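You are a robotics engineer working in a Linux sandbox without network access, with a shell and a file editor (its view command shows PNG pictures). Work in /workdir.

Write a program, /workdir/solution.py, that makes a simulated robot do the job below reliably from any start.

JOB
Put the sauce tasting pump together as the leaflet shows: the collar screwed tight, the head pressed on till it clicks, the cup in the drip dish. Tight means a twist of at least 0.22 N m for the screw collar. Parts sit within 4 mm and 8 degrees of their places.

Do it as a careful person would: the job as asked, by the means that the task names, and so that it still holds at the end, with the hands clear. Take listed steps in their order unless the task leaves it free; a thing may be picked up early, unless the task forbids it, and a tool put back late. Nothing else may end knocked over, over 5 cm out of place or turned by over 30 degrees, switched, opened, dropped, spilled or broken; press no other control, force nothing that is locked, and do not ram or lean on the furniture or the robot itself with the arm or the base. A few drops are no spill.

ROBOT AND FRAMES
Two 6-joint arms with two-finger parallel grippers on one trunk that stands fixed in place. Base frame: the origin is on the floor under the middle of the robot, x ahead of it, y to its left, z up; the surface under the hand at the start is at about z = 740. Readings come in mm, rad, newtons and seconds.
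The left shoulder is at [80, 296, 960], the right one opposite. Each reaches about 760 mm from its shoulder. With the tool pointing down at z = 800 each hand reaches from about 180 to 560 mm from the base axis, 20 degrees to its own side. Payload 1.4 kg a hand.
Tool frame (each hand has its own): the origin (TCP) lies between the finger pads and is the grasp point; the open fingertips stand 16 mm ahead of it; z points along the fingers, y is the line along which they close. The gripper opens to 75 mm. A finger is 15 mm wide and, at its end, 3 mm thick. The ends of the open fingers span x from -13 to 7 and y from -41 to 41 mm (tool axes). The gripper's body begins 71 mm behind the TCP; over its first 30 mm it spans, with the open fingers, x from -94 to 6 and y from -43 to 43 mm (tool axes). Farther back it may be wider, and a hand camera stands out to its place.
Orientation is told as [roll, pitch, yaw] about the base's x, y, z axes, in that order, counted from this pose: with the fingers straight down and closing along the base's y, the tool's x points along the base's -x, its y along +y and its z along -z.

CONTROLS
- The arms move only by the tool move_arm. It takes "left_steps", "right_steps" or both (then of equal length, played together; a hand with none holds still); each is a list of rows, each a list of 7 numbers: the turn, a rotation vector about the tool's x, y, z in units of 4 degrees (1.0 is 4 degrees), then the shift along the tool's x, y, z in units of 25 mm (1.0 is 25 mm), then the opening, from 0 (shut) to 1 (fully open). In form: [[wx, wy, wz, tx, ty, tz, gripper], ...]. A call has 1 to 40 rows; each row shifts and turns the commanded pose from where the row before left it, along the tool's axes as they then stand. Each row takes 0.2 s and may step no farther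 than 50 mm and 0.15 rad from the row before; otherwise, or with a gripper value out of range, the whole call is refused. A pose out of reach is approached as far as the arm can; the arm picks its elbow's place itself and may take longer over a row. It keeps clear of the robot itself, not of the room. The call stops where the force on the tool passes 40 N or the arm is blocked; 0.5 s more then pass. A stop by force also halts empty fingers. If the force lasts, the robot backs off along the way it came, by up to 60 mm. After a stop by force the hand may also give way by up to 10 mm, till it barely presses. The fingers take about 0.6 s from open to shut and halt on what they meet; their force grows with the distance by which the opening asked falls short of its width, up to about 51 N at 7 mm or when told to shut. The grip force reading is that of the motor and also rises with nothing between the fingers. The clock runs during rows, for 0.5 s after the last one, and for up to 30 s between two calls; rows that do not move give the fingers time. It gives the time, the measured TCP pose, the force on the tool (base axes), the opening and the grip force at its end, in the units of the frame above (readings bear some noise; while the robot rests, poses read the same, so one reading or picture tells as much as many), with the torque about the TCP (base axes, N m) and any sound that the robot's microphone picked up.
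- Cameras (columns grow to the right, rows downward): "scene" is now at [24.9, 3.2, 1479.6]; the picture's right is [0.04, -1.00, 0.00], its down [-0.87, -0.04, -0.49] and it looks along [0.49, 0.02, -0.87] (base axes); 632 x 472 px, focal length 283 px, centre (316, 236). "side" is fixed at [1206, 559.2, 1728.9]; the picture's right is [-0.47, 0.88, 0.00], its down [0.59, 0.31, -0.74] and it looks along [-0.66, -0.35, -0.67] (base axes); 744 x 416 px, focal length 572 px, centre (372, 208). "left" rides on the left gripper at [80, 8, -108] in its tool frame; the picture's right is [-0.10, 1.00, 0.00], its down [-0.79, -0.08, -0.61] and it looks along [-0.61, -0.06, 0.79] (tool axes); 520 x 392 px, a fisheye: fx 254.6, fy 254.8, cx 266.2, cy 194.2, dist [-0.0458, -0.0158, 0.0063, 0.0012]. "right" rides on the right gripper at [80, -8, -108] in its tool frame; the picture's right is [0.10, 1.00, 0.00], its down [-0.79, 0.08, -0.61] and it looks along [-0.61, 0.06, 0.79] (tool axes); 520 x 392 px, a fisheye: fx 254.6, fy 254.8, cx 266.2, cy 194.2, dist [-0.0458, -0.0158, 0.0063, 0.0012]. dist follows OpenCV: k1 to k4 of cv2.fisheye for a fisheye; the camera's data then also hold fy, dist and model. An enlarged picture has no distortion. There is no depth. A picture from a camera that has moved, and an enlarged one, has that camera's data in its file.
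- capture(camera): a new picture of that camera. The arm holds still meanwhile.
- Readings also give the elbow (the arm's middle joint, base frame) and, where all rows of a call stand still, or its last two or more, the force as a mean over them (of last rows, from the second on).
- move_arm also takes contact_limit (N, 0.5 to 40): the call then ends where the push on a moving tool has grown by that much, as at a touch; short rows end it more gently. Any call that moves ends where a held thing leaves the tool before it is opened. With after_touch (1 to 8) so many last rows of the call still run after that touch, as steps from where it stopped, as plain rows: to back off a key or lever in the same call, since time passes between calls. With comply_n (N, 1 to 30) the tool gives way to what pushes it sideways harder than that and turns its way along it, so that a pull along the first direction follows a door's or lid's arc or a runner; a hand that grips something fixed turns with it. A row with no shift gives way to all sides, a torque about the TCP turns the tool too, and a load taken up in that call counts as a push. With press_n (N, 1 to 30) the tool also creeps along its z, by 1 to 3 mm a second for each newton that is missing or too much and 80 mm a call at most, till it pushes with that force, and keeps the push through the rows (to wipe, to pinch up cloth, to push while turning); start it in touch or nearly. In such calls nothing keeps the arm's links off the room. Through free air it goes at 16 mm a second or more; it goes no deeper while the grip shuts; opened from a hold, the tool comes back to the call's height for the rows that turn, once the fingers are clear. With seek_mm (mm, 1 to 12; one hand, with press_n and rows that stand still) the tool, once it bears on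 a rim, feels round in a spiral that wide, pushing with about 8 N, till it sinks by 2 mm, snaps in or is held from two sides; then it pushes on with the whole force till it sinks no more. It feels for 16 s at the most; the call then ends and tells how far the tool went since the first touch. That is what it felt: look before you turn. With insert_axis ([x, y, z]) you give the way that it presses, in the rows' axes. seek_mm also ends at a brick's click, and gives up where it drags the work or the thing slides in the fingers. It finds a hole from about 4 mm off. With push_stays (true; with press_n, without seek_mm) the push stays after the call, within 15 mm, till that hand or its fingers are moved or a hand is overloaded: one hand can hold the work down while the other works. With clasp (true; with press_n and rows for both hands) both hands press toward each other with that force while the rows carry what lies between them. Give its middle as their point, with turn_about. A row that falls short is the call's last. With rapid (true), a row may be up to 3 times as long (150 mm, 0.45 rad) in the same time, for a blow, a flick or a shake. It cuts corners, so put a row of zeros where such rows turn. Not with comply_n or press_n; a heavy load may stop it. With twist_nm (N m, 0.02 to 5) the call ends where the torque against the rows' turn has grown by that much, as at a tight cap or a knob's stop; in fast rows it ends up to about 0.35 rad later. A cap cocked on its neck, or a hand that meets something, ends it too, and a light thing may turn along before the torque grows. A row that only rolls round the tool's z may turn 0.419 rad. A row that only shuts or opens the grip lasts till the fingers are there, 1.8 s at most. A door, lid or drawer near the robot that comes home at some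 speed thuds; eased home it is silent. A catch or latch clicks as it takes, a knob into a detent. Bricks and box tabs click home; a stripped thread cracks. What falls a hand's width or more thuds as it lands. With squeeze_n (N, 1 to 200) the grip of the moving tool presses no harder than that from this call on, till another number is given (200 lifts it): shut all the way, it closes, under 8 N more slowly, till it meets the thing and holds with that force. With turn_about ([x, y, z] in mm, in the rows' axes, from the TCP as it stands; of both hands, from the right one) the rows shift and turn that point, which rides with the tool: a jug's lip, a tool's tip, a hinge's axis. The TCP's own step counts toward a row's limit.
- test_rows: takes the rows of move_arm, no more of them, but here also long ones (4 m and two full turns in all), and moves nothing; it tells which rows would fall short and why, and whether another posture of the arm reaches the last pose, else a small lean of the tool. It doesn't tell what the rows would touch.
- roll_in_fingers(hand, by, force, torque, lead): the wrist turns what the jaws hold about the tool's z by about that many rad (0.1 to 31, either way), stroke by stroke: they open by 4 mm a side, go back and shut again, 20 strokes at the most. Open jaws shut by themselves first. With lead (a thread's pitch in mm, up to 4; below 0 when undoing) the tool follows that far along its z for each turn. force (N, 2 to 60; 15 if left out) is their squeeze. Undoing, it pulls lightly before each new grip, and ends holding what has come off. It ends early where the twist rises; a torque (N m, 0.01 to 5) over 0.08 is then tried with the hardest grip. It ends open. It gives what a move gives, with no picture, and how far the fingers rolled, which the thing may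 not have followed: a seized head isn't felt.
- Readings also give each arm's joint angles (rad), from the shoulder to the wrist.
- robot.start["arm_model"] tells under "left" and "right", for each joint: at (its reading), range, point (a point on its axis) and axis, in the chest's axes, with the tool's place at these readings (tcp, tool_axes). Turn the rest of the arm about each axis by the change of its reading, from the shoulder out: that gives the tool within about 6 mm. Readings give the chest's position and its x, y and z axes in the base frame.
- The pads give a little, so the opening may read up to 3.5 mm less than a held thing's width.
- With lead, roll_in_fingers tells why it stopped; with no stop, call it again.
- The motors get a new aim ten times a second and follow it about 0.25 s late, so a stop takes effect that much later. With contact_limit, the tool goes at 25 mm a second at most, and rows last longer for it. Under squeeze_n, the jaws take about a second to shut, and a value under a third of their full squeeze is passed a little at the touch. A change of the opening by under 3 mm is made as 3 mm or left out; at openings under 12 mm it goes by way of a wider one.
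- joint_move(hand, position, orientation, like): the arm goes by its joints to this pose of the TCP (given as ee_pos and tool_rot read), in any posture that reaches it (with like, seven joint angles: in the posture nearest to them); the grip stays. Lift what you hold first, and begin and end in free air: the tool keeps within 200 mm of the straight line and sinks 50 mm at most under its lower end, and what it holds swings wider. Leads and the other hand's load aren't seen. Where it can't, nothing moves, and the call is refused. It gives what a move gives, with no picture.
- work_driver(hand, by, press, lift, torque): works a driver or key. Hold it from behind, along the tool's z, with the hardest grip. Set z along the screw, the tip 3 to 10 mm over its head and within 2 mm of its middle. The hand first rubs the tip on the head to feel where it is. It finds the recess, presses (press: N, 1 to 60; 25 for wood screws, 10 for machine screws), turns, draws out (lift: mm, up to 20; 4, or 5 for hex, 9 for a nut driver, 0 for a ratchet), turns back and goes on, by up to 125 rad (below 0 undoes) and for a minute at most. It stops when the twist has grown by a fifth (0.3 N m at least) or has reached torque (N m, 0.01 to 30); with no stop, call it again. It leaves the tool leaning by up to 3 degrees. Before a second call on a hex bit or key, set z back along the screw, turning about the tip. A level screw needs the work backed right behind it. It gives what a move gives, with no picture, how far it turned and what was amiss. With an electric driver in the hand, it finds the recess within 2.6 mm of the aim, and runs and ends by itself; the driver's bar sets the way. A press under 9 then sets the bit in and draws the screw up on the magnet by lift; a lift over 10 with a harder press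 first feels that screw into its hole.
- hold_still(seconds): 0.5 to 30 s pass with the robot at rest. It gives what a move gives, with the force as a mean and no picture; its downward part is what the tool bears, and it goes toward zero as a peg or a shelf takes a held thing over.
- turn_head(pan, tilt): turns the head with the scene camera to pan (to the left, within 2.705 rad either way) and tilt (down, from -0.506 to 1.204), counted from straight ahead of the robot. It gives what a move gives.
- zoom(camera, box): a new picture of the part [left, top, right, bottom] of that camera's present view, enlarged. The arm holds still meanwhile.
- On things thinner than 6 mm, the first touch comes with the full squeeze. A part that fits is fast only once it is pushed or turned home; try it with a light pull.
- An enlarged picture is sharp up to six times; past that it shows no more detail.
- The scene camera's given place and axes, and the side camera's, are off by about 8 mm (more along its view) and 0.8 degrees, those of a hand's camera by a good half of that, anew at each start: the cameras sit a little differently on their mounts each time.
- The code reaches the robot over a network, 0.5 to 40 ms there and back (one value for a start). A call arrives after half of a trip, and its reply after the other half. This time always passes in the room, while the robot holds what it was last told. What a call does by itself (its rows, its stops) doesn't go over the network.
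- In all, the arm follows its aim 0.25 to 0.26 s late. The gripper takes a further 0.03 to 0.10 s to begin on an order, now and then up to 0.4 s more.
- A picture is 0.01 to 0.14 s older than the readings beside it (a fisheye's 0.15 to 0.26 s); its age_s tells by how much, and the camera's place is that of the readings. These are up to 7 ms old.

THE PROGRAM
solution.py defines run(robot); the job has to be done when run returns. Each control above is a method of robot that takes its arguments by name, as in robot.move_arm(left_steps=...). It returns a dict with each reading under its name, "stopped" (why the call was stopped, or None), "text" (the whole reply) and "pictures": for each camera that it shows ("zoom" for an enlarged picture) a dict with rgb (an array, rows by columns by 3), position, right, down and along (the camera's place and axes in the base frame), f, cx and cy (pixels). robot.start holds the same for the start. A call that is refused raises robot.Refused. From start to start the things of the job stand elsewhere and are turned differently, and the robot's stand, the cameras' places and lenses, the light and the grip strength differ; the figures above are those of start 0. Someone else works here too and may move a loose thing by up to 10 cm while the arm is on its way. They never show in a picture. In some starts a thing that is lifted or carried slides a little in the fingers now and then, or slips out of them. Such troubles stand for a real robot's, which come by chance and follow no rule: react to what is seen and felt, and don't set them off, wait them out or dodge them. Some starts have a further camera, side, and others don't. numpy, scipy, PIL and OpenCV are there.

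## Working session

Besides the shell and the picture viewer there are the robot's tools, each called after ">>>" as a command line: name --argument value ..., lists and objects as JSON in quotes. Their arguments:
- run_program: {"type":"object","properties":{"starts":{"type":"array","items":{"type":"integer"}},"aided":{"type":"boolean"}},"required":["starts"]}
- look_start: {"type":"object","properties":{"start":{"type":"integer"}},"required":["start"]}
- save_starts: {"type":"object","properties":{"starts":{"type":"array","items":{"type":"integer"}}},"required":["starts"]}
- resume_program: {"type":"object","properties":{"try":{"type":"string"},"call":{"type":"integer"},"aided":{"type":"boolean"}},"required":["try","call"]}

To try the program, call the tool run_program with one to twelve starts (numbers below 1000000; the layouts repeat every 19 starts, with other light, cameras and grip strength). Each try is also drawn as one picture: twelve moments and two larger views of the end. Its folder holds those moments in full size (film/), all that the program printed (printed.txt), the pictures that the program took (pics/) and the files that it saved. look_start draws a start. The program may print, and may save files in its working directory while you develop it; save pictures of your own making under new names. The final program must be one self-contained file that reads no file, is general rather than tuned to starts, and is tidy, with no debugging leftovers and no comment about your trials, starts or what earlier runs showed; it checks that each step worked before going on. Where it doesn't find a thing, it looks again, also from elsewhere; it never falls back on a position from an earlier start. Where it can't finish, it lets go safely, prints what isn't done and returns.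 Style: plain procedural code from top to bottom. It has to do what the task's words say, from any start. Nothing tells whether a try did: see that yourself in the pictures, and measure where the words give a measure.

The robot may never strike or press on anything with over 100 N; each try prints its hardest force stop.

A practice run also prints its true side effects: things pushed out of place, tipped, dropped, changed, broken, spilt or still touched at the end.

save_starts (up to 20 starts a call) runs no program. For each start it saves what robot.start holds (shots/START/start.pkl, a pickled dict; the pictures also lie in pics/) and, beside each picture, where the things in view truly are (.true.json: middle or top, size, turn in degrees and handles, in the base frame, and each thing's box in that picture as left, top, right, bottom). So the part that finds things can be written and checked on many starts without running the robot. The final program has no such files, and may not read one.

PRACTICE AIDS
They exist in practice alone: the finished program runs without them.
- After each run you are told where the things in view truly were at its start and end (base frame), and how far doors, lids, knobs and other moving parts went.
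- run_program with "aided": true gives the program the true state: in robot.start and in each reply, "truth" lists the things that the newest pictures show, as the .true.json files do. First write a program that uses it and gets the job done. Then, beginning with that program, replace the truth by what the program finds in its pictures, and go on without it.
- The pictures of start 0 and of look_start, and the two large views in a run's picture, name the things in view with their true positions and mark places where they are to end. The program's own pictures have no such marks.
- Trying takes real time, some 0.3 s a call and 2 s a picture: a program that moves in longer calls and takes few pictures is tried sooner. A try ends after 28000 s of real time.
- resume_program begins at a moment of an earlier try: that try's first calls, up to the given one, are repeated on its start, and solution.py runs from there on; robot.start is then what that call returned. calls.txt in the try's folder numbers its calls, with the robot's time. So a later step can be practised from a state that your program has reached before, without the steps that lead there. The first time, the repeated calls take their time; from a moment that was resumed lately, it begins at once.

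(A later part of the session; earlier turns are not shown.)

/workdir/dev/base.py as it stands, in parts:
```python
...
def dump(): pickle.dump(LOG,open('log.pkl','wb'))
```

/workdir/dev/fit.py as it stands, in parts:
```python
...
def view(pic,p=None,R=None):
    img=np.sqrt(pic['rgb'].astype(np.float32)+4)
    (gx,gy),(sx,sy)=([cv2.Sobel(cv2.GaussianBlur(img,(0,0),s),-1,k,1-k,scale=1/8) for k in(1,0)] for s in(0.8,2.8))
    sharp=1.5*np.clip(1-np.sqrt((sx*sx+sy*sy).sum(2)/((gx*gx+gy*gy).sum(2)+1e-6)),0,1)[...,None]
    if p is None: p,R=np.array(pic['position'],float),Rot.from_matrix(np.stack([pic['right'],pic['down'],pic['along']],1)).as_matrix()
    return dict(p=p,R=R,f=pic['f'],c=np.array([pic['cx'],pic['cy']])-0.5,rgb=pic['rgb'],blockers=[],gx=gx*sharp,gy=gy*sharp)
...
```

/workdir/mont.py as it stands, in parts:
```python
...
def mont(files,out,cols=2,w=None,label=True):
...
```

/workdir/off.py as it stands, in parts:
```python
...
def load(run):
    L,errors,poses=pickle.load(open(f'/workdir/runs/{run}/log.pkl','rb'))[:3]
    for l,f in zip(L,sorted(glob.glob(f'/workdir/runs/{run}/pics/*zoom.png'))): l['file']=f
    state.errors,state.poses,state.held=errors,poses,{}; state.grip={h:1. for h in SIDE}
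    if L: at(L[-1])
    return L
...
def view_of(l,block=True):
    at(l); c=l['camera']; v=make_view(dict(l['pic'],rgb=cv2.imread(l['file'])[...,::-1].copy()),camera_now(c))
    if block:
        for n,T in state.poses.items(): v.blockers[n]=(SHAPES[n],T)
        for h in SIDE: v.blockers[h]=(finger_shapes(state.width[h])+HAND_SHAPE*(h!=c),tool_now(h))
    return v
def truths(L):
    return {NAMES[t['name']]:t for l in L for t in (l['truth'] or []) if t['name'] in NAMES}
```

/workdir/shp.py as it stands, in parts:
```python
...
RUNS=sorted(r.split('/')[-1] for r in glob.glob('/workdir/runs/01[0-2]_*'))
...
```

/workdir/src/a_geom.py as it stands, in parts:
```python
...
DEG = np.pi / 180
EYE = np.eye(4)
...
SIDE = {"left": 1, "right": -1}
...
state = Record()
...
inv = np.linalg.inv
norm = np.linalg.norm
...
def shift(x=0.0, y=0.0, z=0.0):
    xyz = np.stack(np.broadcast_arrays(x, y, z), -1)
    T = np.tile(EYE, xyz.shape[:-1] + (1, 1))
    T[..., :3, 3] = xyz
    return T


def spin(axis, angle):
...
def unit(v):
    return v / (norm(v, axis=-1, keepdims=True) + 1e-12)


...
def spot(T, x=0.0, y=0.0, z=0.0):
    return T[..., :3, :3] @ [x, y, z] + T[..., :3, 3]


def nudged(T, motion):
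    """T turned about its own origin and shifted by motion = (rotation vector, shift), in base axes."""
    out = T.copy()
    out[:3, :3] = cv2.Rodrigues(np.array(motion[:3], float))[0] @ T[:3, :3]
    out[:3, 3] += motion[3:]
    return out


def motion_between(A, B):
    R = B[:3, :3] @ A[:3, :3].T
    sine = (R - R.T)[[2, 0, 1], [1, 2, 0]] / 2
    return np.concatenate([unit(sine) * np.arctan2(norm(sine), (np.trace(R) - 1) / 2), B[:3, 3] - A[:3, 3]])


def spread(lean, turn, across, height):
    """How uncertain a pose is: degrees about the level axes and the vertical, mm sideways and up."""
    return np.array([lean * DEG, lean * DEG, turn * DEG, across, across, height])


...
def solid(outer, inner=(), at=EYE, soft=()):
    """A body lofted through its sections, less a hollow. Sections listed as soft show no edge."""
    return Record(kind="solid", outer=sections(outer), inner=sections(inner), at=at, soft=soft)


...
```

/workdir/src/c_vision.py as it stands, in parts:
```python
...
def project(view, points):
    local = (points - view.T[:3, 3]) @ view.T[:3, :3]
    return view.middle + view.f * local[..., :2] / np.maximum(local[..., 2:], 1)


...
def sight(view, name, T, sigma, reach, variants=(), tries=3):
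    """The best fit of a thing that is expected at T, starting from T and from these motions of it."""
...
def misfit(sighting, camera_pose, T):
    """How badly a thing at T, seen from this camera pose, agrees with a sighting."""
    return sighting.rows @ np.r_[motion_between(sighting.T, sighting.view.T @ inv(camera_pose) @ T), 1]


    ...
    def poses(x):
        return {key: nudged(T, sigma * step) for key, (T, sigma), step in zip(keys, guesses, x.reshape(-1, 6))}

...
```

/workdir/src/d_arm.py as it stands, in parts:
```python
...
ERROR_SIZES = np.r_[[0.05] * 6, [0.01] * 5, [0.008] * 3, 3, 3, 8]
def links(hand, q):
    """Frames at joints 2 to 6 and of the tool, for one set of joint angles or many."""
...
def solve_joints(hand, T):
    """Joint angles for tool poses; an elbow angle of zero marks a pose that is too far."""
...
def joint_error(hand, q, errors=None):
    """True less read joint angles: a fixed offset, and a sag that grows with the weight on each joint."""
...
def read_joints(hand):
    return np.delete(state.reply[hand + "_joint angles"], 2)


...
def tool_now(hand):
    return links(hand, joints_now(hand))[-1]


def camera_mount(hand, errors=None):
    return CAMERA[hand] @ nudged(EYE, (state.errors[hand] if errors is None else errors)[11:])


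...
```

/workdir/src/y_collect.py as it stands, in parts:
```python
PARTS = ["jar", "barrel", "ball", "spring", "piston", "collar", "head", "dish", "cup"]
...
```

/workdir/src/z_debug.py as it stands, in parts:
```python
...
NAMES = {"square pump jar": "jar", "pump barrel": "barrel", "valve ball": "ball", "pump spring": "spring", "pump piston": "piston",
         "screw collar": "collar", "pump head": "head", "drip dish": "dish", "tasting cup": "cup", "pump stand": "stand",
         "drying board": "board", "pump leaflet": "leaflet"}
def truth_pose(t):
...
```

```bash
cd /workdir; cat src/z_debug.py src/y_collect.py off.py shp.py mont.py
```

```text
import pickle, time, traceback
np.set_printoptions(precision=2, suppress=True, linewidth=170)
LOG = []
NAMES = {"square pump jar": "jar", "pump barrel": "barrel", "valve ball": "ball", "pump spring": "spring", "pump piston": "piston",
         "screw collar": "collar", "pump head": "head", "drip dish": "dish", "tasting cup": "cup", "pump stand": "stand",
         "drying board": "board", "pump leaflet": "leaflet"}
def truth_pose(t):
    n = NAMES[t["name"]]; c = np.array(t["centre"]); yaw = t["yaw"] * DEG; tilt = t["tilt"] * DEG
    if n == "stand": return shift(c[0], c[1], 740) @ spin("z", yaw + 90 * DEG) @ shift(33)
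    if n == "board": return shift(c[0], c[1], 740) @ spin("z", yaw + 90 * DEG)
    if n == "leaflet": return shift(c[0], c[1], 740) @ spin("z", yaw + 90 * DEG) @ shift(-96)
    if n == "ball": return shift(*c)
    if n == "head": return shift(*c) @ spin("z", yaw - 90 * DEG) @ shift(-28.3, 0, -16)
    if tilt > 0.8: return shift(*c) @ spin("z", yaw - 90 * DEG) @ spin("y", tilt) @ shift(z=-t["size"][2] / 2)
    return shift(*c) @ spin("z", yaw) @ shift(z=-t["size"][2] / 2)
def draw(view, items, scale=1, gamma=0.8):
    im = cv2.resize((255 * (view.rgb / 255.) ** gamma).astype(np.uint8), None, fx=scale, fy=scale, interpolation=cv2.INTER_CUBIC)
    for name, T, *col in items:
        for u in project(view, carry(T, visible_edges(view, name, T)[0])):
            cv2.circle(im, tuple(int(round(((a + .5) * scale - .5) * 16)) for a in u), 13, col[0] if col else (255, 0, 255), -1, cv2.LINE_AA, 4)
    return im
class Spy:
    def __init__(self, robot): self.r = robot; self.start = robot.start; self.Refused = robot.Refused; self.calls = 0; self.truth = {NAMES[t['name']]: t for t in robot.start.get('truth', []) if t['name'] in NAMES}
    def __getattr__(self, name):
        def f(**k):
            r = getattr(self.r, name)(**k); self.calls += 1
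            for t in r.get("truth", []):
                if t["name"] in NAMES: self.truth[NAMES[t["name"]]] = t
            if name == "zoom":
                p = r["pictures"]["zoom"]
                LOG.append(dict(camera=k["camera"], call=self.calls, pic={a: b for a, b in p.items() if a != "rgb"}, truth=r.get("truth"),
                                reply={a: b for a, b in state.reply.items() if a not in ("pictures", "text", "truth")}, tag=getattr(state, "tag", ""),
                                poses=dict(state.poses), held=dict(state.held), errors=dict(state.errors), scene=getattr(state, "scene", None)))
            elif r.get("stopped") or "out of reach" in r["text"] or "sound" in r["text"]:
                print("   !!", self.calls, name, r.get("stopped"), [l for l in r["text"].split("\n") if "reach" in l or "sound" in l])
            return r
        return f
PARTS = ["jar", "barrel", "ball", "spring", "piston", "collar", "head", "dish", "cup"]
def run(robot):
    robot = Spy(robot)
    state.robot, state.reply, state.poses, state.held = robot, robot.start, {}, {}
    state.errors = {h: np.zeros(17) for h in SIDE}; state.grip = {h: 1.0 for h in SIDE}; state.width = {h: 75.0 for h in SIDE}
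    try:
        for h in SIDE: travel(h, PARKED)
        command("turn_head", pan=0, tilt=1.05)
        p = robot.capture(camera="scene")["pictures"]["scene"]
        state.scene = axes(p["position"], p["right"], p["along"])
        state.tag = "wide"; photograph("scene", np.array([450, 0, 740.]), 300)
        T = {n: truth_pose(t) for n, t in robot.truth.items()}
        state.tag = "stand"; photograph("scene", spot(T["stand"], -30, 0, 15), 110)
        state.tag = "leaflet"; photograph("scene", spot(T["stand"], 120, 200, 130), 240)
        state.tag = "tile"
        for x in (-160, 60):
            for y in (-400, -130, 130, 400): photograph("scene", spot(T["stand"], x, y), 150)
        state.poses = {n: truth_pose(t) for n, t in robot.truth.items()}
        if "leaflet" not in state.poses: state.poses["leaflet"] = T["stand"] @ shift(65, 230); print("no leaflet")
        state.tag = "cal"; t0 = time.time(); calibrate()
        for h in SIDE: print(h, state.errors[h][:14] / DEG, state.errors[h][14:])
        print(motion_between(T["stand"], state.poses["stand"]), round(time.time() - t0))
        for h, names in (("left", ["barrel", "ball", "spring", "piston", "head", "board"]), ("right", ["jar", "collar", "dish", "cup"])):
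            for n in names:
                if n not in robot.truth: continue
                state.tag = n; X = np.array(robot.truth[n]["centre"]); out = unit((X - [60, 300 * SIDE[h], 0]) * [1, 1, 0])
                for d, dist, rad in ((out * .25 - UP, 220, 90), (out * 1.2 - UP, 180, 35 + max(robot.truth[n]["size"]) / 2.5)):
                    if n == "board": dist, rad = 300, 150
                    look_from(h, X, d, dist); photograph(h, X, rad)
            travel(h, PARKED)
    except Exception: traceback.print_exc()
    pickle.dump((LOG, state.errors, state.poses), open("log.pkl", "wb"))
import glob,sys,json
for f in sorted(glob.glob('/workdir/src/[a-x]_*.py'))+['/workdir/src/z_debug.py']: exec(compile(open(f).read(),f,'exec'))
sys.path.insert(0,'/workdir')
from mont import mont
if 'PARTS' not in globals(): PARTS = ["jar", "barrel", "ball", "spring", "piston", "collar", "head", "dish", "cup"]
def load(run):
    L,errors,poses=pickle.load(open(f'/workdir/runs/{run}/log.pkl','rb'))[:3]
    for l,f in zip(L,sorted(glob.glob(f'/workdir/runs/{run}/pics/*zoom.png'))): l['file']=f
    state.errors,state.poses,state.held=errors,poses,{}; state.grip={h:1. for h in SIDE}
    if L: at(L[-1])
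    return L
def at(l):
    state.reply=l['reply']; state.width={h:l['reply'][h+'_opening'] for h in SIDE}; state.scene=l['scene']
def view_of(l,block=True):
    at(l); c=l['camera']; v=make_view(dict(l['pic'],rgb=cv2.imread(l['file'])[...,::-1].copy()),camera_now(c))
    if block:
        for n,T in state.poses.items(): v.blockers[n]=(SHAPES[n],T)
        for h in SIDE: v.blockers[h]=(finger_shapes(state.width[h])+HAND_SHAPE*(h!=c),tool_now(h))
    return v
def truths(L):
    return {NAMES[t['name']]:t for l in L for t in (l['truth'] or []) if t['name'] in NAMES}
exec(open('/workdir/off.py').read())
RUNS=sorted(r.split('/')[-1] for r in glob.glob('/workdir/runs/01[0-2]_*'))
def refine_shape(name,fn,g,obs,widths=(2,2,1.5,1.2,1,1),gs=1.0,free=None,sig=spread(1,1,3,3)):
    """obs: list of [view, T, prior]"""
    g=np.array(g,float); free=list(range(len(g))) if free is None else free
    for w in widths:
        Hg=np.eye(len(free))/gs**2; bg=np.zeros(len(free)); back=[]; qs=[]
        sh=fn(g); shs=[fn(g+1e-4*np.eye(len(g))[k]) for k in free]
        for o in obs:
            v,T,prior=o; SHAPES[name]=sh
            P,D,_=visible_edges(v,name,T); uv,n=pixels_and_normals(v,T,P,D); eye=spot(inv(T)@v.T); cols=[]
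            for s in shs:
                P2=contour(s,eye,5*norm(eye)/v.f)[0]; j=cdist(P,P2).argmin(1)
                d=((project(v,carry(T,P2[j]))-uv)*n).sum(1)/1e-4; d[np.abs(d)>60]=0; cols.append(d)
            Dm=np.array(cols).T
            s=np.arange(-np.ceil(2.5*w)-1,np.ceil(2.5*w)+1.1,0.5); pr=uv[:,None]+n[:,None]*s[:,None]
            gx,gy,(nx,ny)=sample(v.gx,pr),sample(v.gy,pr),n.T[...,None,None]
            a,b=(np.sqrt((x*x).mean(-1)) for x in(gx*nx+gy*ny,gx*ny-gy*nx)); G=np.maximum(a-b,0)
            peak=(G[:,1:-1]>=G[:,:-2])&(G[:,1:-1]>G[:,2:])
            i=np.argmax(peak*np.tanh(G[:,1:-1]/2.4)*np.exp(-s[1:-1]**2/(2*w*w)),1)+1; k=np.arange(len(P))
            a,b,c=G[k,i-1],G[k,i],G[k,i+1]; e=-(s[i]+0.25*np.clip((a-c)/np.minimum(a-2*b+c,-1e-6),-1,1))
            st=np.tanh(b)**2*peak[k,i-1]; X=carry(T,P); pull=np.einsum('ni,nij->nj',n,pixel_gradient(v,X))
            J=np.column_stack([np.cross(X-spot(T),pull),pull])*sig
            W=st/(1+(e/w)**2)**2*.5; qs.append((st*np.exp(-e**2/3)).mean())
            A=J.T@(J*W[:,None])+np.eye(6); B=J.T@(Dm*W[:,None]); ba=J.T@(W*e)+motion_between(prior,T)/sig
            Ai=inv(A); Hg+=Dm.T@(Dm*W[:,None])-B.T@Ai@B; bg+=Dm.T@(W*e)-B.T@Ai@ba; back.append((Ai,B,ba))
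        dg=-np.linalg.solve(Hg,bg); g[free]+=dg
        for o,(Ai,B,ba) in zip(obs,back): o[1]=nudged(o[1],-Ai@(ba+B@dg)*sig)
    print(name,round(np.mean(qs),3),g); SHAPES[name]=fn(g)
    return g
def slim(v): v.layers=None; v.blockers={k:b for k,b in v.blockers.items()}; return v
import sys
from PIL import Image, ImageDraw
def mont(files,out,cols=2,w=None,label=True):
    ims=[Image.open(f).convert('RGB') if isinstance(f,str) else Image.fromarray(f) for f in files]
    if w: ims=[i.resize((w,int(i.height*w/i.width)),Image.LANCZOS) for i in ims]
    W=max(i.width for i in ims);H=max(i.height for i in ims)
    rows=(len(ims)+cols-1)//cols
    M=Image.new('RGB',(W*cols,H*rows))
    for k,i in enumerate(ims):
        M.paste(i,(k%cols*W,k//cols*H))
        if label and isinstance(files[k],str): ImageDraw.Draw(M).text((k%cols*W+2,k//cols*H+2),files[k].replace('runs/','').replace('pics/','')[-34:],fill=(255,255,0))
    M.save(out)
if __name__=='__main__':
    mont(sys.argv[4:],sys.argv[1],int(sys.argv[2]),int(sys.argv[3]) or None)
```

View /workdir/start0/pics/000_side.png

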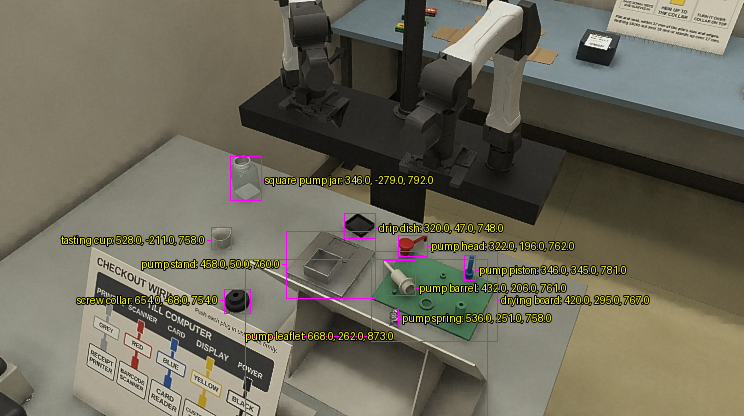

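```bash
cd /workdir; cat > t.py <<'E'
exec(open('/workdir/shp.py').read())
L=load('010_start0')
print([ (i,l['tag'],l['camera']) for i,l in enumerate(L)])
mont([l['file'] for l in L if l['tag'] in PARTS+['board']],'m.png',5,360,False)
for n,t in truths(L).items(): print(n,t)
E
python3 t.py
```

```text
[(0, 'wide', 'scene'), (1, 'stand', 'scene'), (2, 'leaflet', 'scene'), (3, 'tile', 'scene'), (4, 'tile', 'scene'), (5, 'tile', 'scene'), (6, 'tile', 'scene'), (7, 'tile', 'scene'), (8, 'tile', 'scene'), (9, 'tile', 'scene'), (10, 'tile', 'scene'), (11, 'cal', 'left'), (12, 'cal', 'left'), (13, 'cal', 'left'), (14, 'cal', 'left'), (15, 'cal', 'left'), (16, 'cal', 'left'), (17, 'cal', 'left'), (18, 'cal', 'left'), (19, 'cal', 'left'), (20, 'cal', 'right'), (21, 'cal', 'right'), (22, 'cal', 'right'), (23, 'cal', 'right'), (24, 'cal', 'right'), (25, 'cal', 'right'), (26, 'cal', 'right'), (27, 'cal', 'right'), (28, 'cal', 'right'), (29, 'barrel', 'left'), (30, 'barrel', 'left'), (31, 'ball', 'left'), (32, 'ball', 'left'), (33, 'spring', 'left'), (34, 'spring', 'left'), (35, 'piston', 'left'), (36, 'piston', 'left'), (37, 'head', 'left'), (38, 'head', 'left'), (39, 'board', 'left'), (40, 'board', 'left'), (41, 'jar', 'right'), (42, 'jar', 'right'), (43, 'collar', 'right'), (44, 'collar', 'right'), (45, 'dish', 'right'), (46, 'dish', 'right'), (47, 'cup', 'right'), (48, 'cup', 'right')]
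jar {'name': 'square pump jar', 'centre': [346.0, -279.0, 792.0], 'size': [56.0, 56.0, 105.0], 'yaw': 164.0, 'tilt': 0, 'foot_top_z': [740.0, 845.0]}
barrel {'name': 'pump barrel', 'centre': [432.0, 206.0, 761.0], 'size': [41.0, 41.0, 112.0], 'yaw': 148.0, 'tilt': 81, 'foot_top_z': [732.0, 791.0]}
ball {'name': 'valve ball', 'centre': [296.0, 395.0, 746.0], 'size': [12.0, 12.0, 12.0], 'yaw': 151.0, 'tilt': 0, 'foot_top_z': [740.0, 752.0]}
spring {'name': 'pump spring', 'centre': [536.0, 251.0, 758.0], 'size': [18.0, 18.0, 36.0], 'yaw': 106.0, 'tilt': 0, 'foot_top_z': [740.0, 776.0]}
piston {'name': 'pump piston', 'centre': [346.0, 345.0, 781.0], 'size': [20.0, 20.0, 67.0], 'yaw': -146.0, 'tilt': 0, 'foot_top_z': [748.0, 815.0]}
dish {'name': 'drip dish', 'centre': [320.0, 47.0, 748.0], 'size': [60.0, 52.0, 16.0], 'yaw': 77.0, 'tilt': 0, 'foot_top_z': [740.0, 756.0]}
cup {'name': 'tasting cup', 'centre': [528.0, -211.0, 758.0], 'size': [45.0, 43.0, 36.0], 'yaw': -43.0, 'tilt': 0, 'foot_top_z': [740.0, 776.0]}
collar {'name': 'screw collar', 'centre': [654.0, -68.0, 754.0], 'size': [52.0, 52.0, 29.0], 'yaw': -55.0, 'tilt': 0, 'foot_top_z': [740.0, 769.0]}
head {'name': 'pump head', 'centre': [322.0, 196.0, 762.0], 'size': [38.0, 95.0, 32.0], 'yaw': -109.0, 'tilt': 7, 'foot_top_z': [740.0, 783.0]}
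board {'name': 'drying board', 'centre': [420.0, 295.0, 767.0], 'size': [230.0, 170.0, 54.0], 'yaw': -90.0, 'tilt': 0, 'foot_top_z': [740.0, 794.0]}
stand {'name': 'pump stand', 'centre': [458.0, 50.0, 760.0], 'size': [150.0, 155.0, 40.0], 'yaw': -90.0, 'tilt': 0, 'foot_top_z': [740.0, 780.0]}
leaflet {'name': 'pump leaflet', 'centre': [668.0, 262.0, 873.0], 'size': [420.0, 193.0, 265.0], 'yaw': -91.0, 'tilt': 0, 'foot_top_z': [740.0, 1005.0]}
```

View /workdir/m.png

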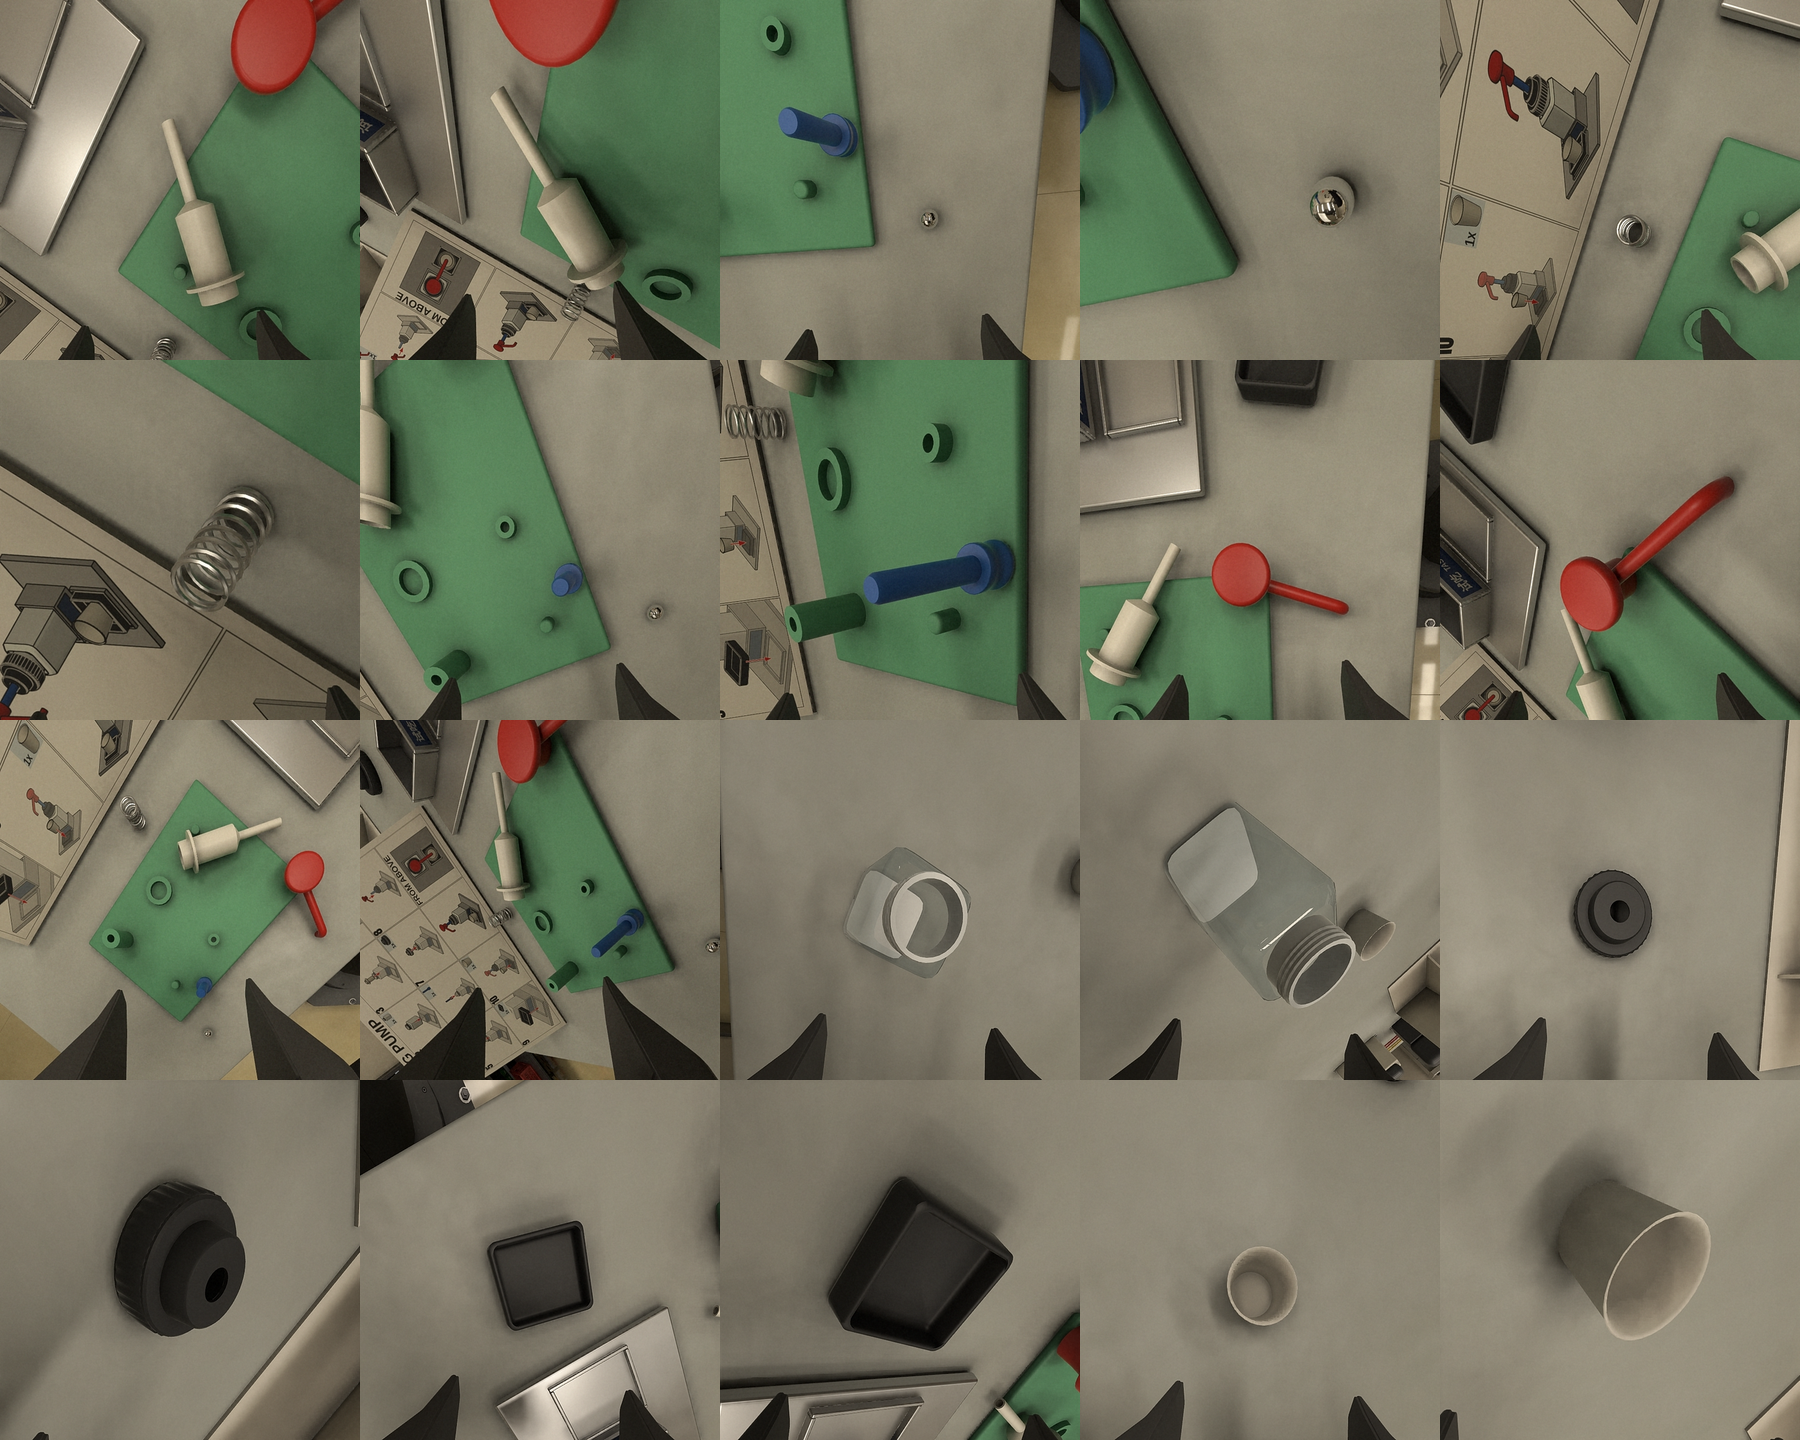

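```bash
cd /workdir; cat > /tmp/ed.py <<'E'
import re
p='/workdir/src/b_shapes.py'; s=open(p).read()
a=s.index('    "stand"'); b=s.index('    "board"')
s=s[:a]+'''    "stand": [solid([(z, 77.7, 75, 0.2, -33.2) for z in (0, 9.5)], soft=(1,)),
              solid([(9.5, 33.1, 33.1, 0.2), (39.8, 32.35, 32.35, 0.2)], [(9.5, 29.75, 29.75, 0.2), (39.8, 30.3, 30.3, 0.2)]),
              solid([(z, 29.65, 33.7, 0.2) for z in (9.5, 14.75)], [(z, 28, 32.05, 0.2) for z in (9.5, 14.75)], shift(-73.4)),
              solid([(0, 9.8, 29.4, 0.2)], at=shift(-32.8, 0, 24.25) @ spin("y", -90 * DEG))],
'''+s[b:]
open(p,'w').write(s)
E
python3 /tmp/ed.py
cat > t.py <<'E'
exec(open('/workdir/shp.py').read())
out={}
for run in RUNS:
    L=load(run); tr=truths(L); S=[]; F=[]
    for l in L:
        if l['tag']!='cal': continue
        v=view_of(l); h=l['camera']
        if l['pic']['f']>0 and norm(np.array(l['pic']['along'])-np.array(l['pic']['along']))==0:
            pass
        d=unit(spot(state.poses['stand'],-30,0,15)-spot(v.T))
        # finger views: the zoom's frame holds the TCP near its middle
        tcp=project(v,spot(tool_now(h))[None])[0]
        if norm(tcp-v.size/2)<v.size[0]*0.2:
            v.T,v.blockers=camera_mount(h),{}
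            s=sight(v,h,EYE,spread(0.7,0.7,8,8),4); 
            F.append((h,s)); 
        else:
            s=sight(v,'stand',state.poses['stand'],spread(4,4,20,20),8); S.append((h,read_joints(h),s))
        s.view=Record(T=v.T)
    print(run,len(S),len(F),np.round([s.quality for _,_,s in S],2),np.round([s.quality for _,s in F],2))
    out[run]=(S,F,truth_pose(tr['stand']),state.errors,tr['stand'])
pickle.dump(out,open('cal5.pkl','wb'))
E
time python3 t.py
```

```text
010_start0 14 4 [0.87 0.91 0.89 0.86 0.92 0.86 0.94 0.91 0.93 0.9  0.88 0.93 0.88 0.93] [0.79 0.77 0.78 0.84]
010_start4 14 4 [0.86 0.92 0.89 0.83 0.92 0.84 0.93 0.87 0.89 0.86 0.84 0.88 0.84 0.92] [0.74 0.82 0.89 0.77]
011_start20 14 4 [0.77 0.88 0.82 0.75 0.89 0.77 0.87 0.84 0.89 0.88 0.81 0.87 0.81 0.9 ] [0.74 0.81 0.79 0.8 ]
011_start21 14 4 [0.78 0.82 0.84 0.79 0.81 0.78 0.87 0.87 0.89 0.88 0.86 0.87 0.86 0.9 ] [0.81 0.76 0.76 0.83]
011_start22 14 4 [0.79 0.88 0.83 0.78 0.86 0.81 0.88 0.86 0.88 0.89 0.83 0.9  0.88 0.91] [0.81 0.81 0.79 0.81]
011_start24 14 4 [0.88 0.89 0.87 0.81 0.87 0.82 0.91 0.9  0.91 0.9  0.84 0.9  0.9  0.93] [0.76 0.79 0.76 0.84]
011_start25 14 4 [0.79 0.86 0.82 0.74 0.85 0.76 0.88 0.84 0.83 0.85 0.81 0.83 0.83 0.87] [0.79 0.79 0.81 0.81]
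011_start26 14 4 [0.9  0.93 0.92 0.87 0.94 0.9  0.93 0.87 0.88 0.86 0.84 0.87 0.85 0.92] [0.83 0.8  0.69 0.81]
011_start27 14 4 [0.92 0.9  0.93 0.87 0.94 0.88 0.91 0.79 0.83 0.82 0.83 0.79 0.78 0.84] [0.75 0.79 0.75 0.78]
011_start28 14 4 [0.83 0.89 0.9  0.85 0.91 0.85 0.88 0.84 0.89 0.88 0.84 0.86 0.81 0.9 ] [0.78 0.74 0.79 0.83]
011_start29 14 4 [0.89 0.92 0.91 0.83 0.89 0.83 0.92 0.84 0.83 0.87 0.85 0.82 0.83 0.88] [0.81 0.77 0.8  0.81]
real	0m31.372s
user	0m30.704s
sys	0m0.220s
```

```bash
cd /workdir; cat > t.py <<'E'
exec(open('/workdir/shp.py').read())
out=pickle.load(open('cal5.pkl','rb'))
def loads(h,q):
    e=np.zeros(17); e[6:11]=1; return joint_error(h,q,e)
for run in RUNS[:5]:
    S,F,T,errors,t=out[run]; print(run,t['centre'],t['yaw'])
    for h in SIDE:
        ss=[(r,s) for a,r,s in S if a==h]; ff=[s for a,s in F if a==h]
        def res(x):
            e=x*ERROR_SIZES; o=[x]+[0.3*misfit(s,camera_mount(h,e),EYE) for s in ff]
            for r,s in ss:
                cam=links(h,r+joint_error(h,r,e))[-1]@camera_mount(h,e)
                o.append(motion_between(*(inv(C)@X@shift(-30,0,15) for C,X in((s.view.T,s.T),(cam,T))))/[.3*DEG,.3*DEG,.2*DEG,.6,.6,1.])
            return np.concatenate(o)
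        b=least_squares(res,errors[h]/ERROR_SIZES); e=b.x*ERROR_SIZES
        print(h,round(b.cost,1),e[:14]/DEG,e[14:])
        for r,s in ss:
            cam=T@inv(s.T)@s.view.T; q=solve_joints(h,cam@inv(camera_mount(h,e)))
            print('   ',np.round(r/DEG),(q-r-joint_error(h,r,e))/DEG,loads(h,r)[1:])
E
time python3 t.py
```

```text
010_start0 [458.0, 50.0, 760.0] -90.0
left 43.7 [-1.28  1.84  1.36  2.49 -0.2   1.06 -0.12 -0.51  1.04 -1.65 -0.05  0.27 -0.88  0.06] [ 1.81 -0.36  1.27]
    [ 44.  42.  56.  75. 104. -28.] [ 0.12  0.55 -1.32  0.9   0.19  0.11] [ 9.78  4.68  0.14 -0.16  0.01]
    [ 51.  53.  52.  80. 105. -95.] [-0.05  1.46 -2.67  1.59  0.1   0.18] [10.56  4.45 -0.12 -0.2  -0.01]
    [ 53.  41.  74.  56. 116. -25.] [ 0.09 -0.24  0.87 -0.71  0.22 -0.08] [ 9.65  4.68  0.19 -0.27  0.02]
    [ 37.  17. 108.  31.  87. -83.] [ 0.11  0.78 -1.49  1.37  0.11 -0.22] [ 7.15  4.93  0.65 -0.02  0.02]
    [  47.   38.   75.   63.  100. -102.] [-0.3   0.33 -0.91  0.72 -0.24 -0.08] [ 9.33  4.65  0.13 -0.15  0.  ]
    [ 38.  26.  89.  40.  91. -23.] [ 0.4  -0.24  0.56 -0.52  0.2   0.15] [ 8.46  5.08  0.61 -0.03  0.01]
    [ 63.  40.  80.  61. 120. -84.] [-0.34 -0.49  0.47 -0.23 -0.42 -0.6 ] [ 9.28  4.39 -0.02 -0.34  0.  ]
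right 27.0 [ 0.28 -1.78  2.37 -0.91  0.94  0.07  0.09 -0.32  0.85  0.64 -0.02  0.12  0.09  0.09] [-2.19  1.58  7.02]
    [27. 32. 81. 51. 76. 72.] [-0.06 -0.16 -0.14  0.35  0.1   0.02] [ 8.95  4.94  0.42  0.19 -0.02]
    [ 32.  57.  38.  82.  82. 111.] [ 0.17  0.32 -0.91  0.5   0.16  0.35] [11.05  4.61  0.08  0.13  0.  ]
    [40. 56. 39. 72. 95. 45.] [ 0.26  0.29 -0.46  0.33  0.46  0.37] [11.14  4.83  0.3  -0.01 -0.01]
    [17. 69. 32. 79. 54. 46.] [-0.   -1.3   2.17 -1.03 -0.09 -0.22] [11.65  4.53 -0.03  0.38 -0.02]
    [ 54.  52.  51.  74.  98. -98.] [ 0.21  0.2   0.07 -0.24  0.32  0.42] [10.67  4.67  0.1  -0.13  0.  ]
    [ 60.  28. 109.  16. 112. -74.] [ 0.27  0.08  0.2  -0.27  0.47 -0.04] [ 8.08  4.53  0.68 -0.24  0.03]
    [  65.   47.   73.   58.  123. -107.] [ 0.29  1.06 -1.26  0.99  0.33  0.59] [10.04  4.44  0.06 -0.36 -0.01]
010_start4 [458.0, -100.0, 760.0] -90.0
left 22.1 [-0.06  0.7  -1.4   1.9   1.41 -1.65  0.01 -0.04  1.13 -0.68 -0.01  0.04 -0.26  0.34] [0.62 3.2  7.1 ]
    [ 65.  39.  71.  54. 113. -72.] [-0.2  -0.55  0.7  -0.44 -0.32 -0.37] [ 9.79  4.95  0.4  -0.26  0.02]
    [  66.   58.   39.   81.  115. -112.] [-0.21  2.04 -4.41  2.66 -0.28 -0.05] [11.11  4.61  0.06 -0.29 -0.01]
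    [  69.   38.   99.   21.  124. -107.] [-0.26 -0.61  1.12 -1.14 -0.37 -0.5 ] [ 9.09  4.38  0.55 -0.34  0.01]
    [ 50.  38.  76.  42.  91. -67.] [ 0.23  1.11 -2.18  1.78  0.31  0.06] [ 9.81  5.11  0.61 -0.05  0.02]
    [  57.   55.   45.   71.  100. -107.] [-0.13  1.15 -2.32  1.46 -0.11  0.04] [11.06  4.8   0.23 -0.15  0.  ]
    [50. 53. 45. 60. 95. -8.] [ 0.37  0.02  0.17 -0.21  0.53  0.28] [11.19  5.09  0.54 -0.05  0.01]
    [  68.   53.   53.   68.  121. -106.] [-0.19  0.47 -1.23  0.85 -0.37 -0.19] [10.84  4.7   0.14 -0.34 -0.  ]
right 22.5 [ 1.05 -0.88  1.99  0.34  2.21 -1.52  0.07 -0.57  0.79  0.62 -0.04  0.61 -0.15  0.23] [ 2.48 -4.41 13.01]
    [22. 45. 50. 79. 85. 10.] [-0.17  0.51 -1.02  0.71 -0.12 -0.06] [ 9.99  4.63  0.11  0.06 -0.01]
    [  49.   39.   75.   72.  108. -104.] [ 0.13  0.74 -1.15  0.66  0.06  0.26] [ 9.17  4.37 -0.13 -0.22 -0.01]
    [ 55.  21. 111.  35. 120. -57.] [ 0.19  0.32 -0.28  0.3   0.29  0.26] [ 7.07  4.29  0.29 -0.32  0.02]
    [ 23.  31.  78.  61.  78. -51.] [ 0.04 -0.2   0.36 -0.21 -0.01 -0.18] [ 8.72  4.78  0.23  0.08 -0.  ]
    [  39.   28.   84.   65.   98. -112.] [ 0.02  0.36 -0.48  0.31 -0.09  0.17] [ 8.25  4.62  0.09 -0.13 -0.  ]
    [ 44.   1. 142.   3. 103. -87.] [ 0.1  -0.29  0.26 -0.13  0.32 -0.04] [ 4.53  4.4   0.86 -0.15  0.03]
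    [  58.   20.  110.   47.  119. -105.] [ 0.14  0.73 -1.06  1.08  0.04  0.52] [ 6.82  4.19  0.09 -0.33 -0.  ]
011_start20 [408.0, -100.0, 760.0] -90.0
left 30.8 [ 0.41 -3.23  3.83 -2.06 -1.29  1.36  0.17 -0.46  0.48  1.62 -0.02 -0.16  0.61  0.  ] [-1.26 -1.49 -8.93]
    [ 70.  36.  76.  55. 114. -66.] [-0.06  0.32 -0.91  0.77 -0.02  0.09] [ 9.36  4.86  0.33 -0.28  0.02]
    [  67.   58.   43.   82.  111. -106.] [ 0.04  0.18 -0.41  0.25 -0.25  0.19] [11.01  4.51 -0.06 -0.26 -0.01]
    [ 75.  59.  55.  63. 128. -56.] [ 0.14 -0.04  0.38 -0.16  0.31  0.52] [11.07  4.54  0.04 -0.39  0.02]
    [ 56.  37.  81.  43.  96. -64.] [ 0.11  0.46 -0.76  0.77  0.21 -0.4 ] [ 9.52  4.89  0.47 -0.1   0.02]
    [  63.   51.   56.   71.  105. -103.] [-0.04 -0.23  0.35 -0.36  0.04  0.1 ] [10.54  4.63  0.06 -0.2  -0.  ]
    [54. 52. 48. 62. 99. -7.] [-0.09 -1.32  2.4  -1.58 -0.09 -0.36] [11.02  4.99  0.43 -0.09  0.01]
    [  73.   47.   70.   65.  122. -112.] [ 0.12  0.8  -1.38  1.08 -0.    0.5 ] [10.04  4.42 -0.03 -0.35 -0.01]
right 27.0 [-1.29 -3.    2.18 -0.87 -2.89  0.84  0.14 -0.09  1.02  1.76 -0.02 -0.02 -0.29 -0.01] [-4.08 -1.7   9.25]
    [23. 35. 66. 73. 85. 11.] [-0.07  0.3  -0.56  0.46 -0.03 -0.04] [ 9.09  4.67  0.1   0.06 -0.01]
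    [24. 41. 61. 84. 95. 95.] [ 0.16  0.08 -0.31  0.14  0.08  0.31] [ 9.44  4.41 -0.16  0.    0.01]
    [29. 22. 94. 50. 95. 31.] [ 0.04  0.28 -0.33  0.29  0.17  0.13] [ 7.66  4.79  0.33 -0.03 -0.  ]
    [ 16.  42.  66.  71.  70. -10.] [ 0.03  0.3  -0.59  0.52  0.04 -0.23] [ 9.68  4.53 -0.03  0.19 -0.02]
    [ 47.  44.  66.  79. 103. -75.] [ 0.12 -0.17  0.55 -0.54  0.17  0.32] [ 9.57  4.3  -0.25 -0.18 -0.01]
    [ 52.  -5. 149.   5. 111. -85.] [-0.11 -0.25 -0.19  0.48 -0.24 -0.28] [ 3.66  4.29  0.78 -0.22  0.03]
    [  67.   15.  118.   47.  125. -102.] [ 0.52  0.72 -0.68  0.89  0.29  0.71] [ 5.97  3.97 -0.01 -0.38 -0.01]
011_start21 [358.0, 50.0, 760.0] -90.0
left 41.1 [ 0.3  -2.49  1.55 -1.03  1.09  2.64  0.15 -0.1   1.14  1.32  0.08 -0.54  0.4   0.18] [-6.43 -0.38 -3.45]
    [39. 26. 81. 67. 91.  6.] [ 0.05  0.41 -0.45  0.28  0.05  0.06] [ 8.08  4.69  0.12 -0.   -0.  ]
    [ 31.  23.  95.  63.  86. 109.] [ 0.37  0.32 -0.35  0.25  0.3   0.29] [7.38 4.45 0.   0.09 0.  ]
    [ 26.  -3. 129.  33.  83.  78.] [ 0.37 -0.14  0.01  0.02  0.26  0.05] [ 4.35  4.8   0.55  0.12 -0.02]
    [ -2.  24. 121.  38.  49.  73.] [ 0.11 -0.32 -0.76  1.44  0.43 -0.03] [ 6.46  3.35 -0.08  0.42 -0.01]
    [17. 30. 92. 62. 71. 83.] [-0.21 -0.37  0.5  -0.33  0.08  0.08] [ 8.03  4.19 -0.14  0.24  0.  ]
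    [  5.  10. 135.  20.  52.  62.] [ 0.15 -0.36 -0.62  1.34  0.26 -0.09] [ 5.14  3.75  0.33  0.38 -0.03]
    [37. 36. 69. 76. 95. 60.] [ 0.07  0.2  -0.25  0.02  0.12  0.33] [ 9.01  4.49 -0.08 -0.01  0.  ]
right 42.0 [ 0.65 -4.28  1.64 -3.26  0.39  2.7   0.2   0.31  0.35  1.78  0.05 -0.19 -0.58 -0.08] [-2.93 -2.38 -2.77]
    [43. 45. 49. 78. 87. 31.] [ 0.19 -0.2   0.05  0.11  0.28  0.29] [10.06  4.67  0.16  0.06 -0.01]
    [ 42.  51.  52.  83.  89. 106.] [ 0.46 -0.73  1.56 -1.    0.38  0.47] [10.37  4.42 -0.15  0.06  0.01]
    [47. 37. 74. 59. 96. 50.] [ 0.33  0.41 -0.66  0.54  0.47  0.47] [ 9.39  4.76  0.22 -0.02 -0.  ]
    [21. 43. 80. 55. 54. 48.] [-0.27 -0.52  0.82 -0.5  -0.25 -0.47] [ 9.56  4.3  -0.    0.37 -0.02]
    [29. 54. 53. 81. 72. 86.] [-0.21 -1.5   2.58 -1.79 -0.01  0.02] [10.5   4.36 -0.21  0.23  0.01]
    [44. 29. 85. 50. 85. 16.] [ 0.07  0.79 -1.45  1.18  0.11  0.09] [ 8.56  4.89  0.39  0.06 -0.01]
    [45. 40. 63. 76. 94. 93.] [ 0.39  0.32 -0.57  0.44  0.33  0.51] [ 9.49  4.62  0.05  0.01 -0.  ]
011_start22 [358.0, 100.0, 760.0] -90.0
left 20.5 [-0.82 -0.7   2.91  0.47 -1.73 -1.    0.03 -0.62  1.04  0.55 -0.02  0.19 -0.16  0.21] [-0.93  0.95 -1.8 ]
    [33. 21. 88. 64. 90.  0.] [-0.3   0.04 -0.18  0.22 -0.15 -0.23] [ 7.39  4.69  0.14  0.   -0.  ]
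    [ 58.  49.  66.  81. 111. -50.] [-0.02 -0.07  0.15 -0.19  0.09  0.19] [ 9.82  4.03 -0.45 -0.24  0.  ]
    [ 59.  22. 104.  51. 118. -16.] [ 0.17 -0.4   0.76 -0.55  0.12  0.16] [ 7.15  4.27  0.03 -0.28  0.02]
    [ 41.  -4. 133.  29.  90. -77.] [ 0.01  0.43 -0.79  0.83  0.03 -0.36] [ 4.18  4.71  0.57 -0.04  0.02]
    [ 52.  18. 106.  56. 102. -94.] [-0.18  0.01 -0.26  0.27 -0.15  0.01] [ 6.69  4.3   0.01 -0.17 -0.  ]
    [ 41.   6. 117.  36.  95. -17.] [-0.04 -0.58  0.79 -0.62 -0.2  -0.24] [ 5.59  4.86  0.53 -0.06  0.01]
    [33. 29. 81. 71. 99. 60.] [ 0.34  0.53 -0.85  0.61  0.22  0.23] [ 8.21  4.52 -0.03 -0.04  0.  ]
right 40.9 [ 0.35 -4.92  3.8  -3.13 -0.6   2.34  0.27 -0.17  0.55  1.16  0.05  0.02  0.07 -0.04] [ 3.78  2.8  -3.08]
    [39. 34. 71. 62. 79. 61.] [-0.28  0.03 -0.32  0.26 -0.08 -0.05] [ 9.17  4.89  0.32  0.15 -0.02]
    [ 50.  44.  63.  71.  96. 112.] [ 0.32 -0.2   0.46 -0.29  0.2   0.52] [ 9.97  4.62  0.06 -0.02 -0.  ]
    [52. 46. 58. 66. 99. 56.] [ 0.11 -0.25  0.57 -0.29  0.22  0.33] [10.33  4.8   0.22 -0.05 -0.  ]
    [39. 55. 47. 69. 72. 17.] [ 0.14 -1.45  2.41 -1.37  0.06 -0.16] [11.    4.76  0.19  0.2  -0.02]
    [ 36.  44.  73.  63.  69. 108.] [-0.05 -0.83  1.28 -1.02 -0.05  0.05] [9.76 4.49 0.03 0.25 0.01]
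    [ 35.  19. 110.  28.  71.  67.] [-0.12  0.32 -0.62  0.67 -0.1  -0.31] [ 7.2   4.68  0.56  0.22 -0.02]
    [ 49.  31.  88.  50.  93. 111.] [ 0.32  0.34 -0.47  0.3   0.31  0.38] [ 8.67  4.74  0.32  0.02 -0.01]
real	0m4.531s
user	0m4.547s
sys	0m0.064s
```

```bash
cd /workdir; cat > t.py <<'E'
exec(open('/workdir/shp.py').read())
out={}; ims={}
for run in RUNS:
    L=load(run)
    for k,l in enumerate(L):
        n=l['tag']
        if n not in PARTS+['board']: continue
        tr={NAMES[t['name']]:t for t in l['truth'] if t['name'] in NAMES}
        if n not in tr: print(run,n,'not in truth'); continue
        for m,t in tr.items():
            if m!='stand': state.poses[m]=truth_pose(t)
        v=view_of(l); T=truth_pose(tr[n]); c=np.array(tr[n]['centre'])
        ray=c-spot(v.T)
        var=[motion_between(T,nudged(shift(*c),np.r_[unit(ray)*a*DEG,ray*b])@shift(*-c)@T) for a in(-2,0,2) for b in(-.03,0,.03)]
        s=sight(v,n,T,spread(2,3,10,6),22,var,4)
        out.setdefault(n,[]).append((run,k,s.T,T,s.quality))
for n,o in out.items():
    print(n,np.round([x[4] for x in o],2)); print('    off',np.round([norm(motion_between(x[2],x[3])[3:]) for x in o]))
pickle.dump(out,open('parts5.pkl','wb'))
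E
time python3 t.py
```

```text
barrel [0.69 0.7  0.7  0.71 0.78 0.77 0.09 0.13 0.68 0.57 0.64 0.69 0.68 0.63 0.69 0.73 0.77 0.66 0.67 0.63 0.09 0.13]
    off [14. 17. 11. 12.  7.  9. 16. 28. 14. 15.  7. 10. 12. 12. 11. 13.  4.  3.  4.  4. 18. 25.]
ball [0.53 0.67 0.74 0.71 0.46 0.67 0.49 0.62 0.48 0.49 0.65 0.73 0.44 0.5  0.52 0.57 0.58 0.48 0.51 0.73 0.59 0.59]
    off [21. 20.  9.  7.  3.  3.  7.  7. 12. 13.  3.  3.  7.  7.  9.  7.  2.  2.  3.  4.  7.  5.]
spring [0.68 0.43 0.62 0.47 0.49 0.39 0.55 0.39 0.61 0.46 0.66 0.65 0.54 0.34 0.7  0.5  0.65 0.49 0.6  0.46 0.62 0.53]
    off [17. 14.  9.  5.  9.  5.  8.  5.  8.  8.  5.  6. 15. 15. 10. 11.  6.  5.  8.  3.  8.  6.]
piston [0.8  0.87 0.79 0.9  0.75 0.71 0.65 0.77 0.75 0.77 0.66 0.83 0.75 0.75 0.79 0.89 0.9  0.86 0.68 0.84 0.9  0.87]
    off [19. 21. 13. 10.  8.  9.  7.  8.  9.  8.  3.  3. 12. 13. 16. 18.  4.  5.  6.  6.  6.  7.]
head [0.88 0.65 0.89 0.67 0.76 0.73 0.88 0.57 0.8  0.63 0.78 0.75 0.63 0.7  0.83 0.8  0.79 0.75 0.81 0.36 0.5  0.34]
    off [16. 23.  9. 13.  6.  5.  9.  4.  6.  9.  6.  3. 14. 18. 20. 23.  6.  5.  7.  7.  4.  6.]
board [0.64 0.56 0.63 0.62 0.56 0.59 0.49 0.35 0.57 0.59 0.62 0.57 0.55 0.48 0.64 0.5  0.69 0.62 0.59 0.57 0.67 0.59]
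    off [17. 19. 11. 10.  6. 10.  6.  7.  7.  9.  2.  3. 12. 16. 16. 17.  1.  3.  4.  3.  8.  4.]
jar [0.68 0.68 0.71 0.72 0.7  0.63 0.67 0.66 0.68 0.61 0.76 0.62 0.66 0.64 0.72 0.63 0.66 0.56 0.7  0.61 0.7  0.64]
    off [ 5.  4.  8.  9.  6.  4.  9.  8. 12. 13.  4.  5. 13. 10.  7.  6.  7.  6.  5.  4. 17. 15.]
collar [0.77 0.64 0.74 0.66 0.74 0.48 0.72 0.62 0.49 0.43 0.74 0.6  0.74 0.57 0.77 0.65 0.75 0.58 0.79 0.62 0.81 0.58]
    off [13. 11.  6.  9.  9.  7.  5.  8.  9. 10.  5.  6.  2.  3.  8. 10.  8.  9.  5.  4. 19. 21.]
dish [0.82 0.55 0.8  0.6  0.75 0.6  0.77 0.69 0.83 0.52 0.66 0.73 0.77 0.51 0.83 0.58 0.79 0.41 0.87 0.51 0.77 0.5 ]
    off [10. 11. 11. 15.  3.  3.  8.  5. 12. 11. 10.  9.  7. 10.  4.  6.  9.  9.  5.  4. 22. 20.]
cup [0.79 0.66 0.78 0.45 0.78 0.59 0.75 0.51 0.8  0.58 0.84 0.54 0.79 0.54 0.82 0.64 0.71 0.49 0.7  0.48 0.73 0.61]
    off [ 8. 12. 10.  7. 10.  9.  9.  3.  9.  5. 13. 11. 10.  9.  5. 10. 10. 12. 10.  8. 17. 21.]
real	0m48.351s
user	0m46.961s
sys	0m0.242s
```

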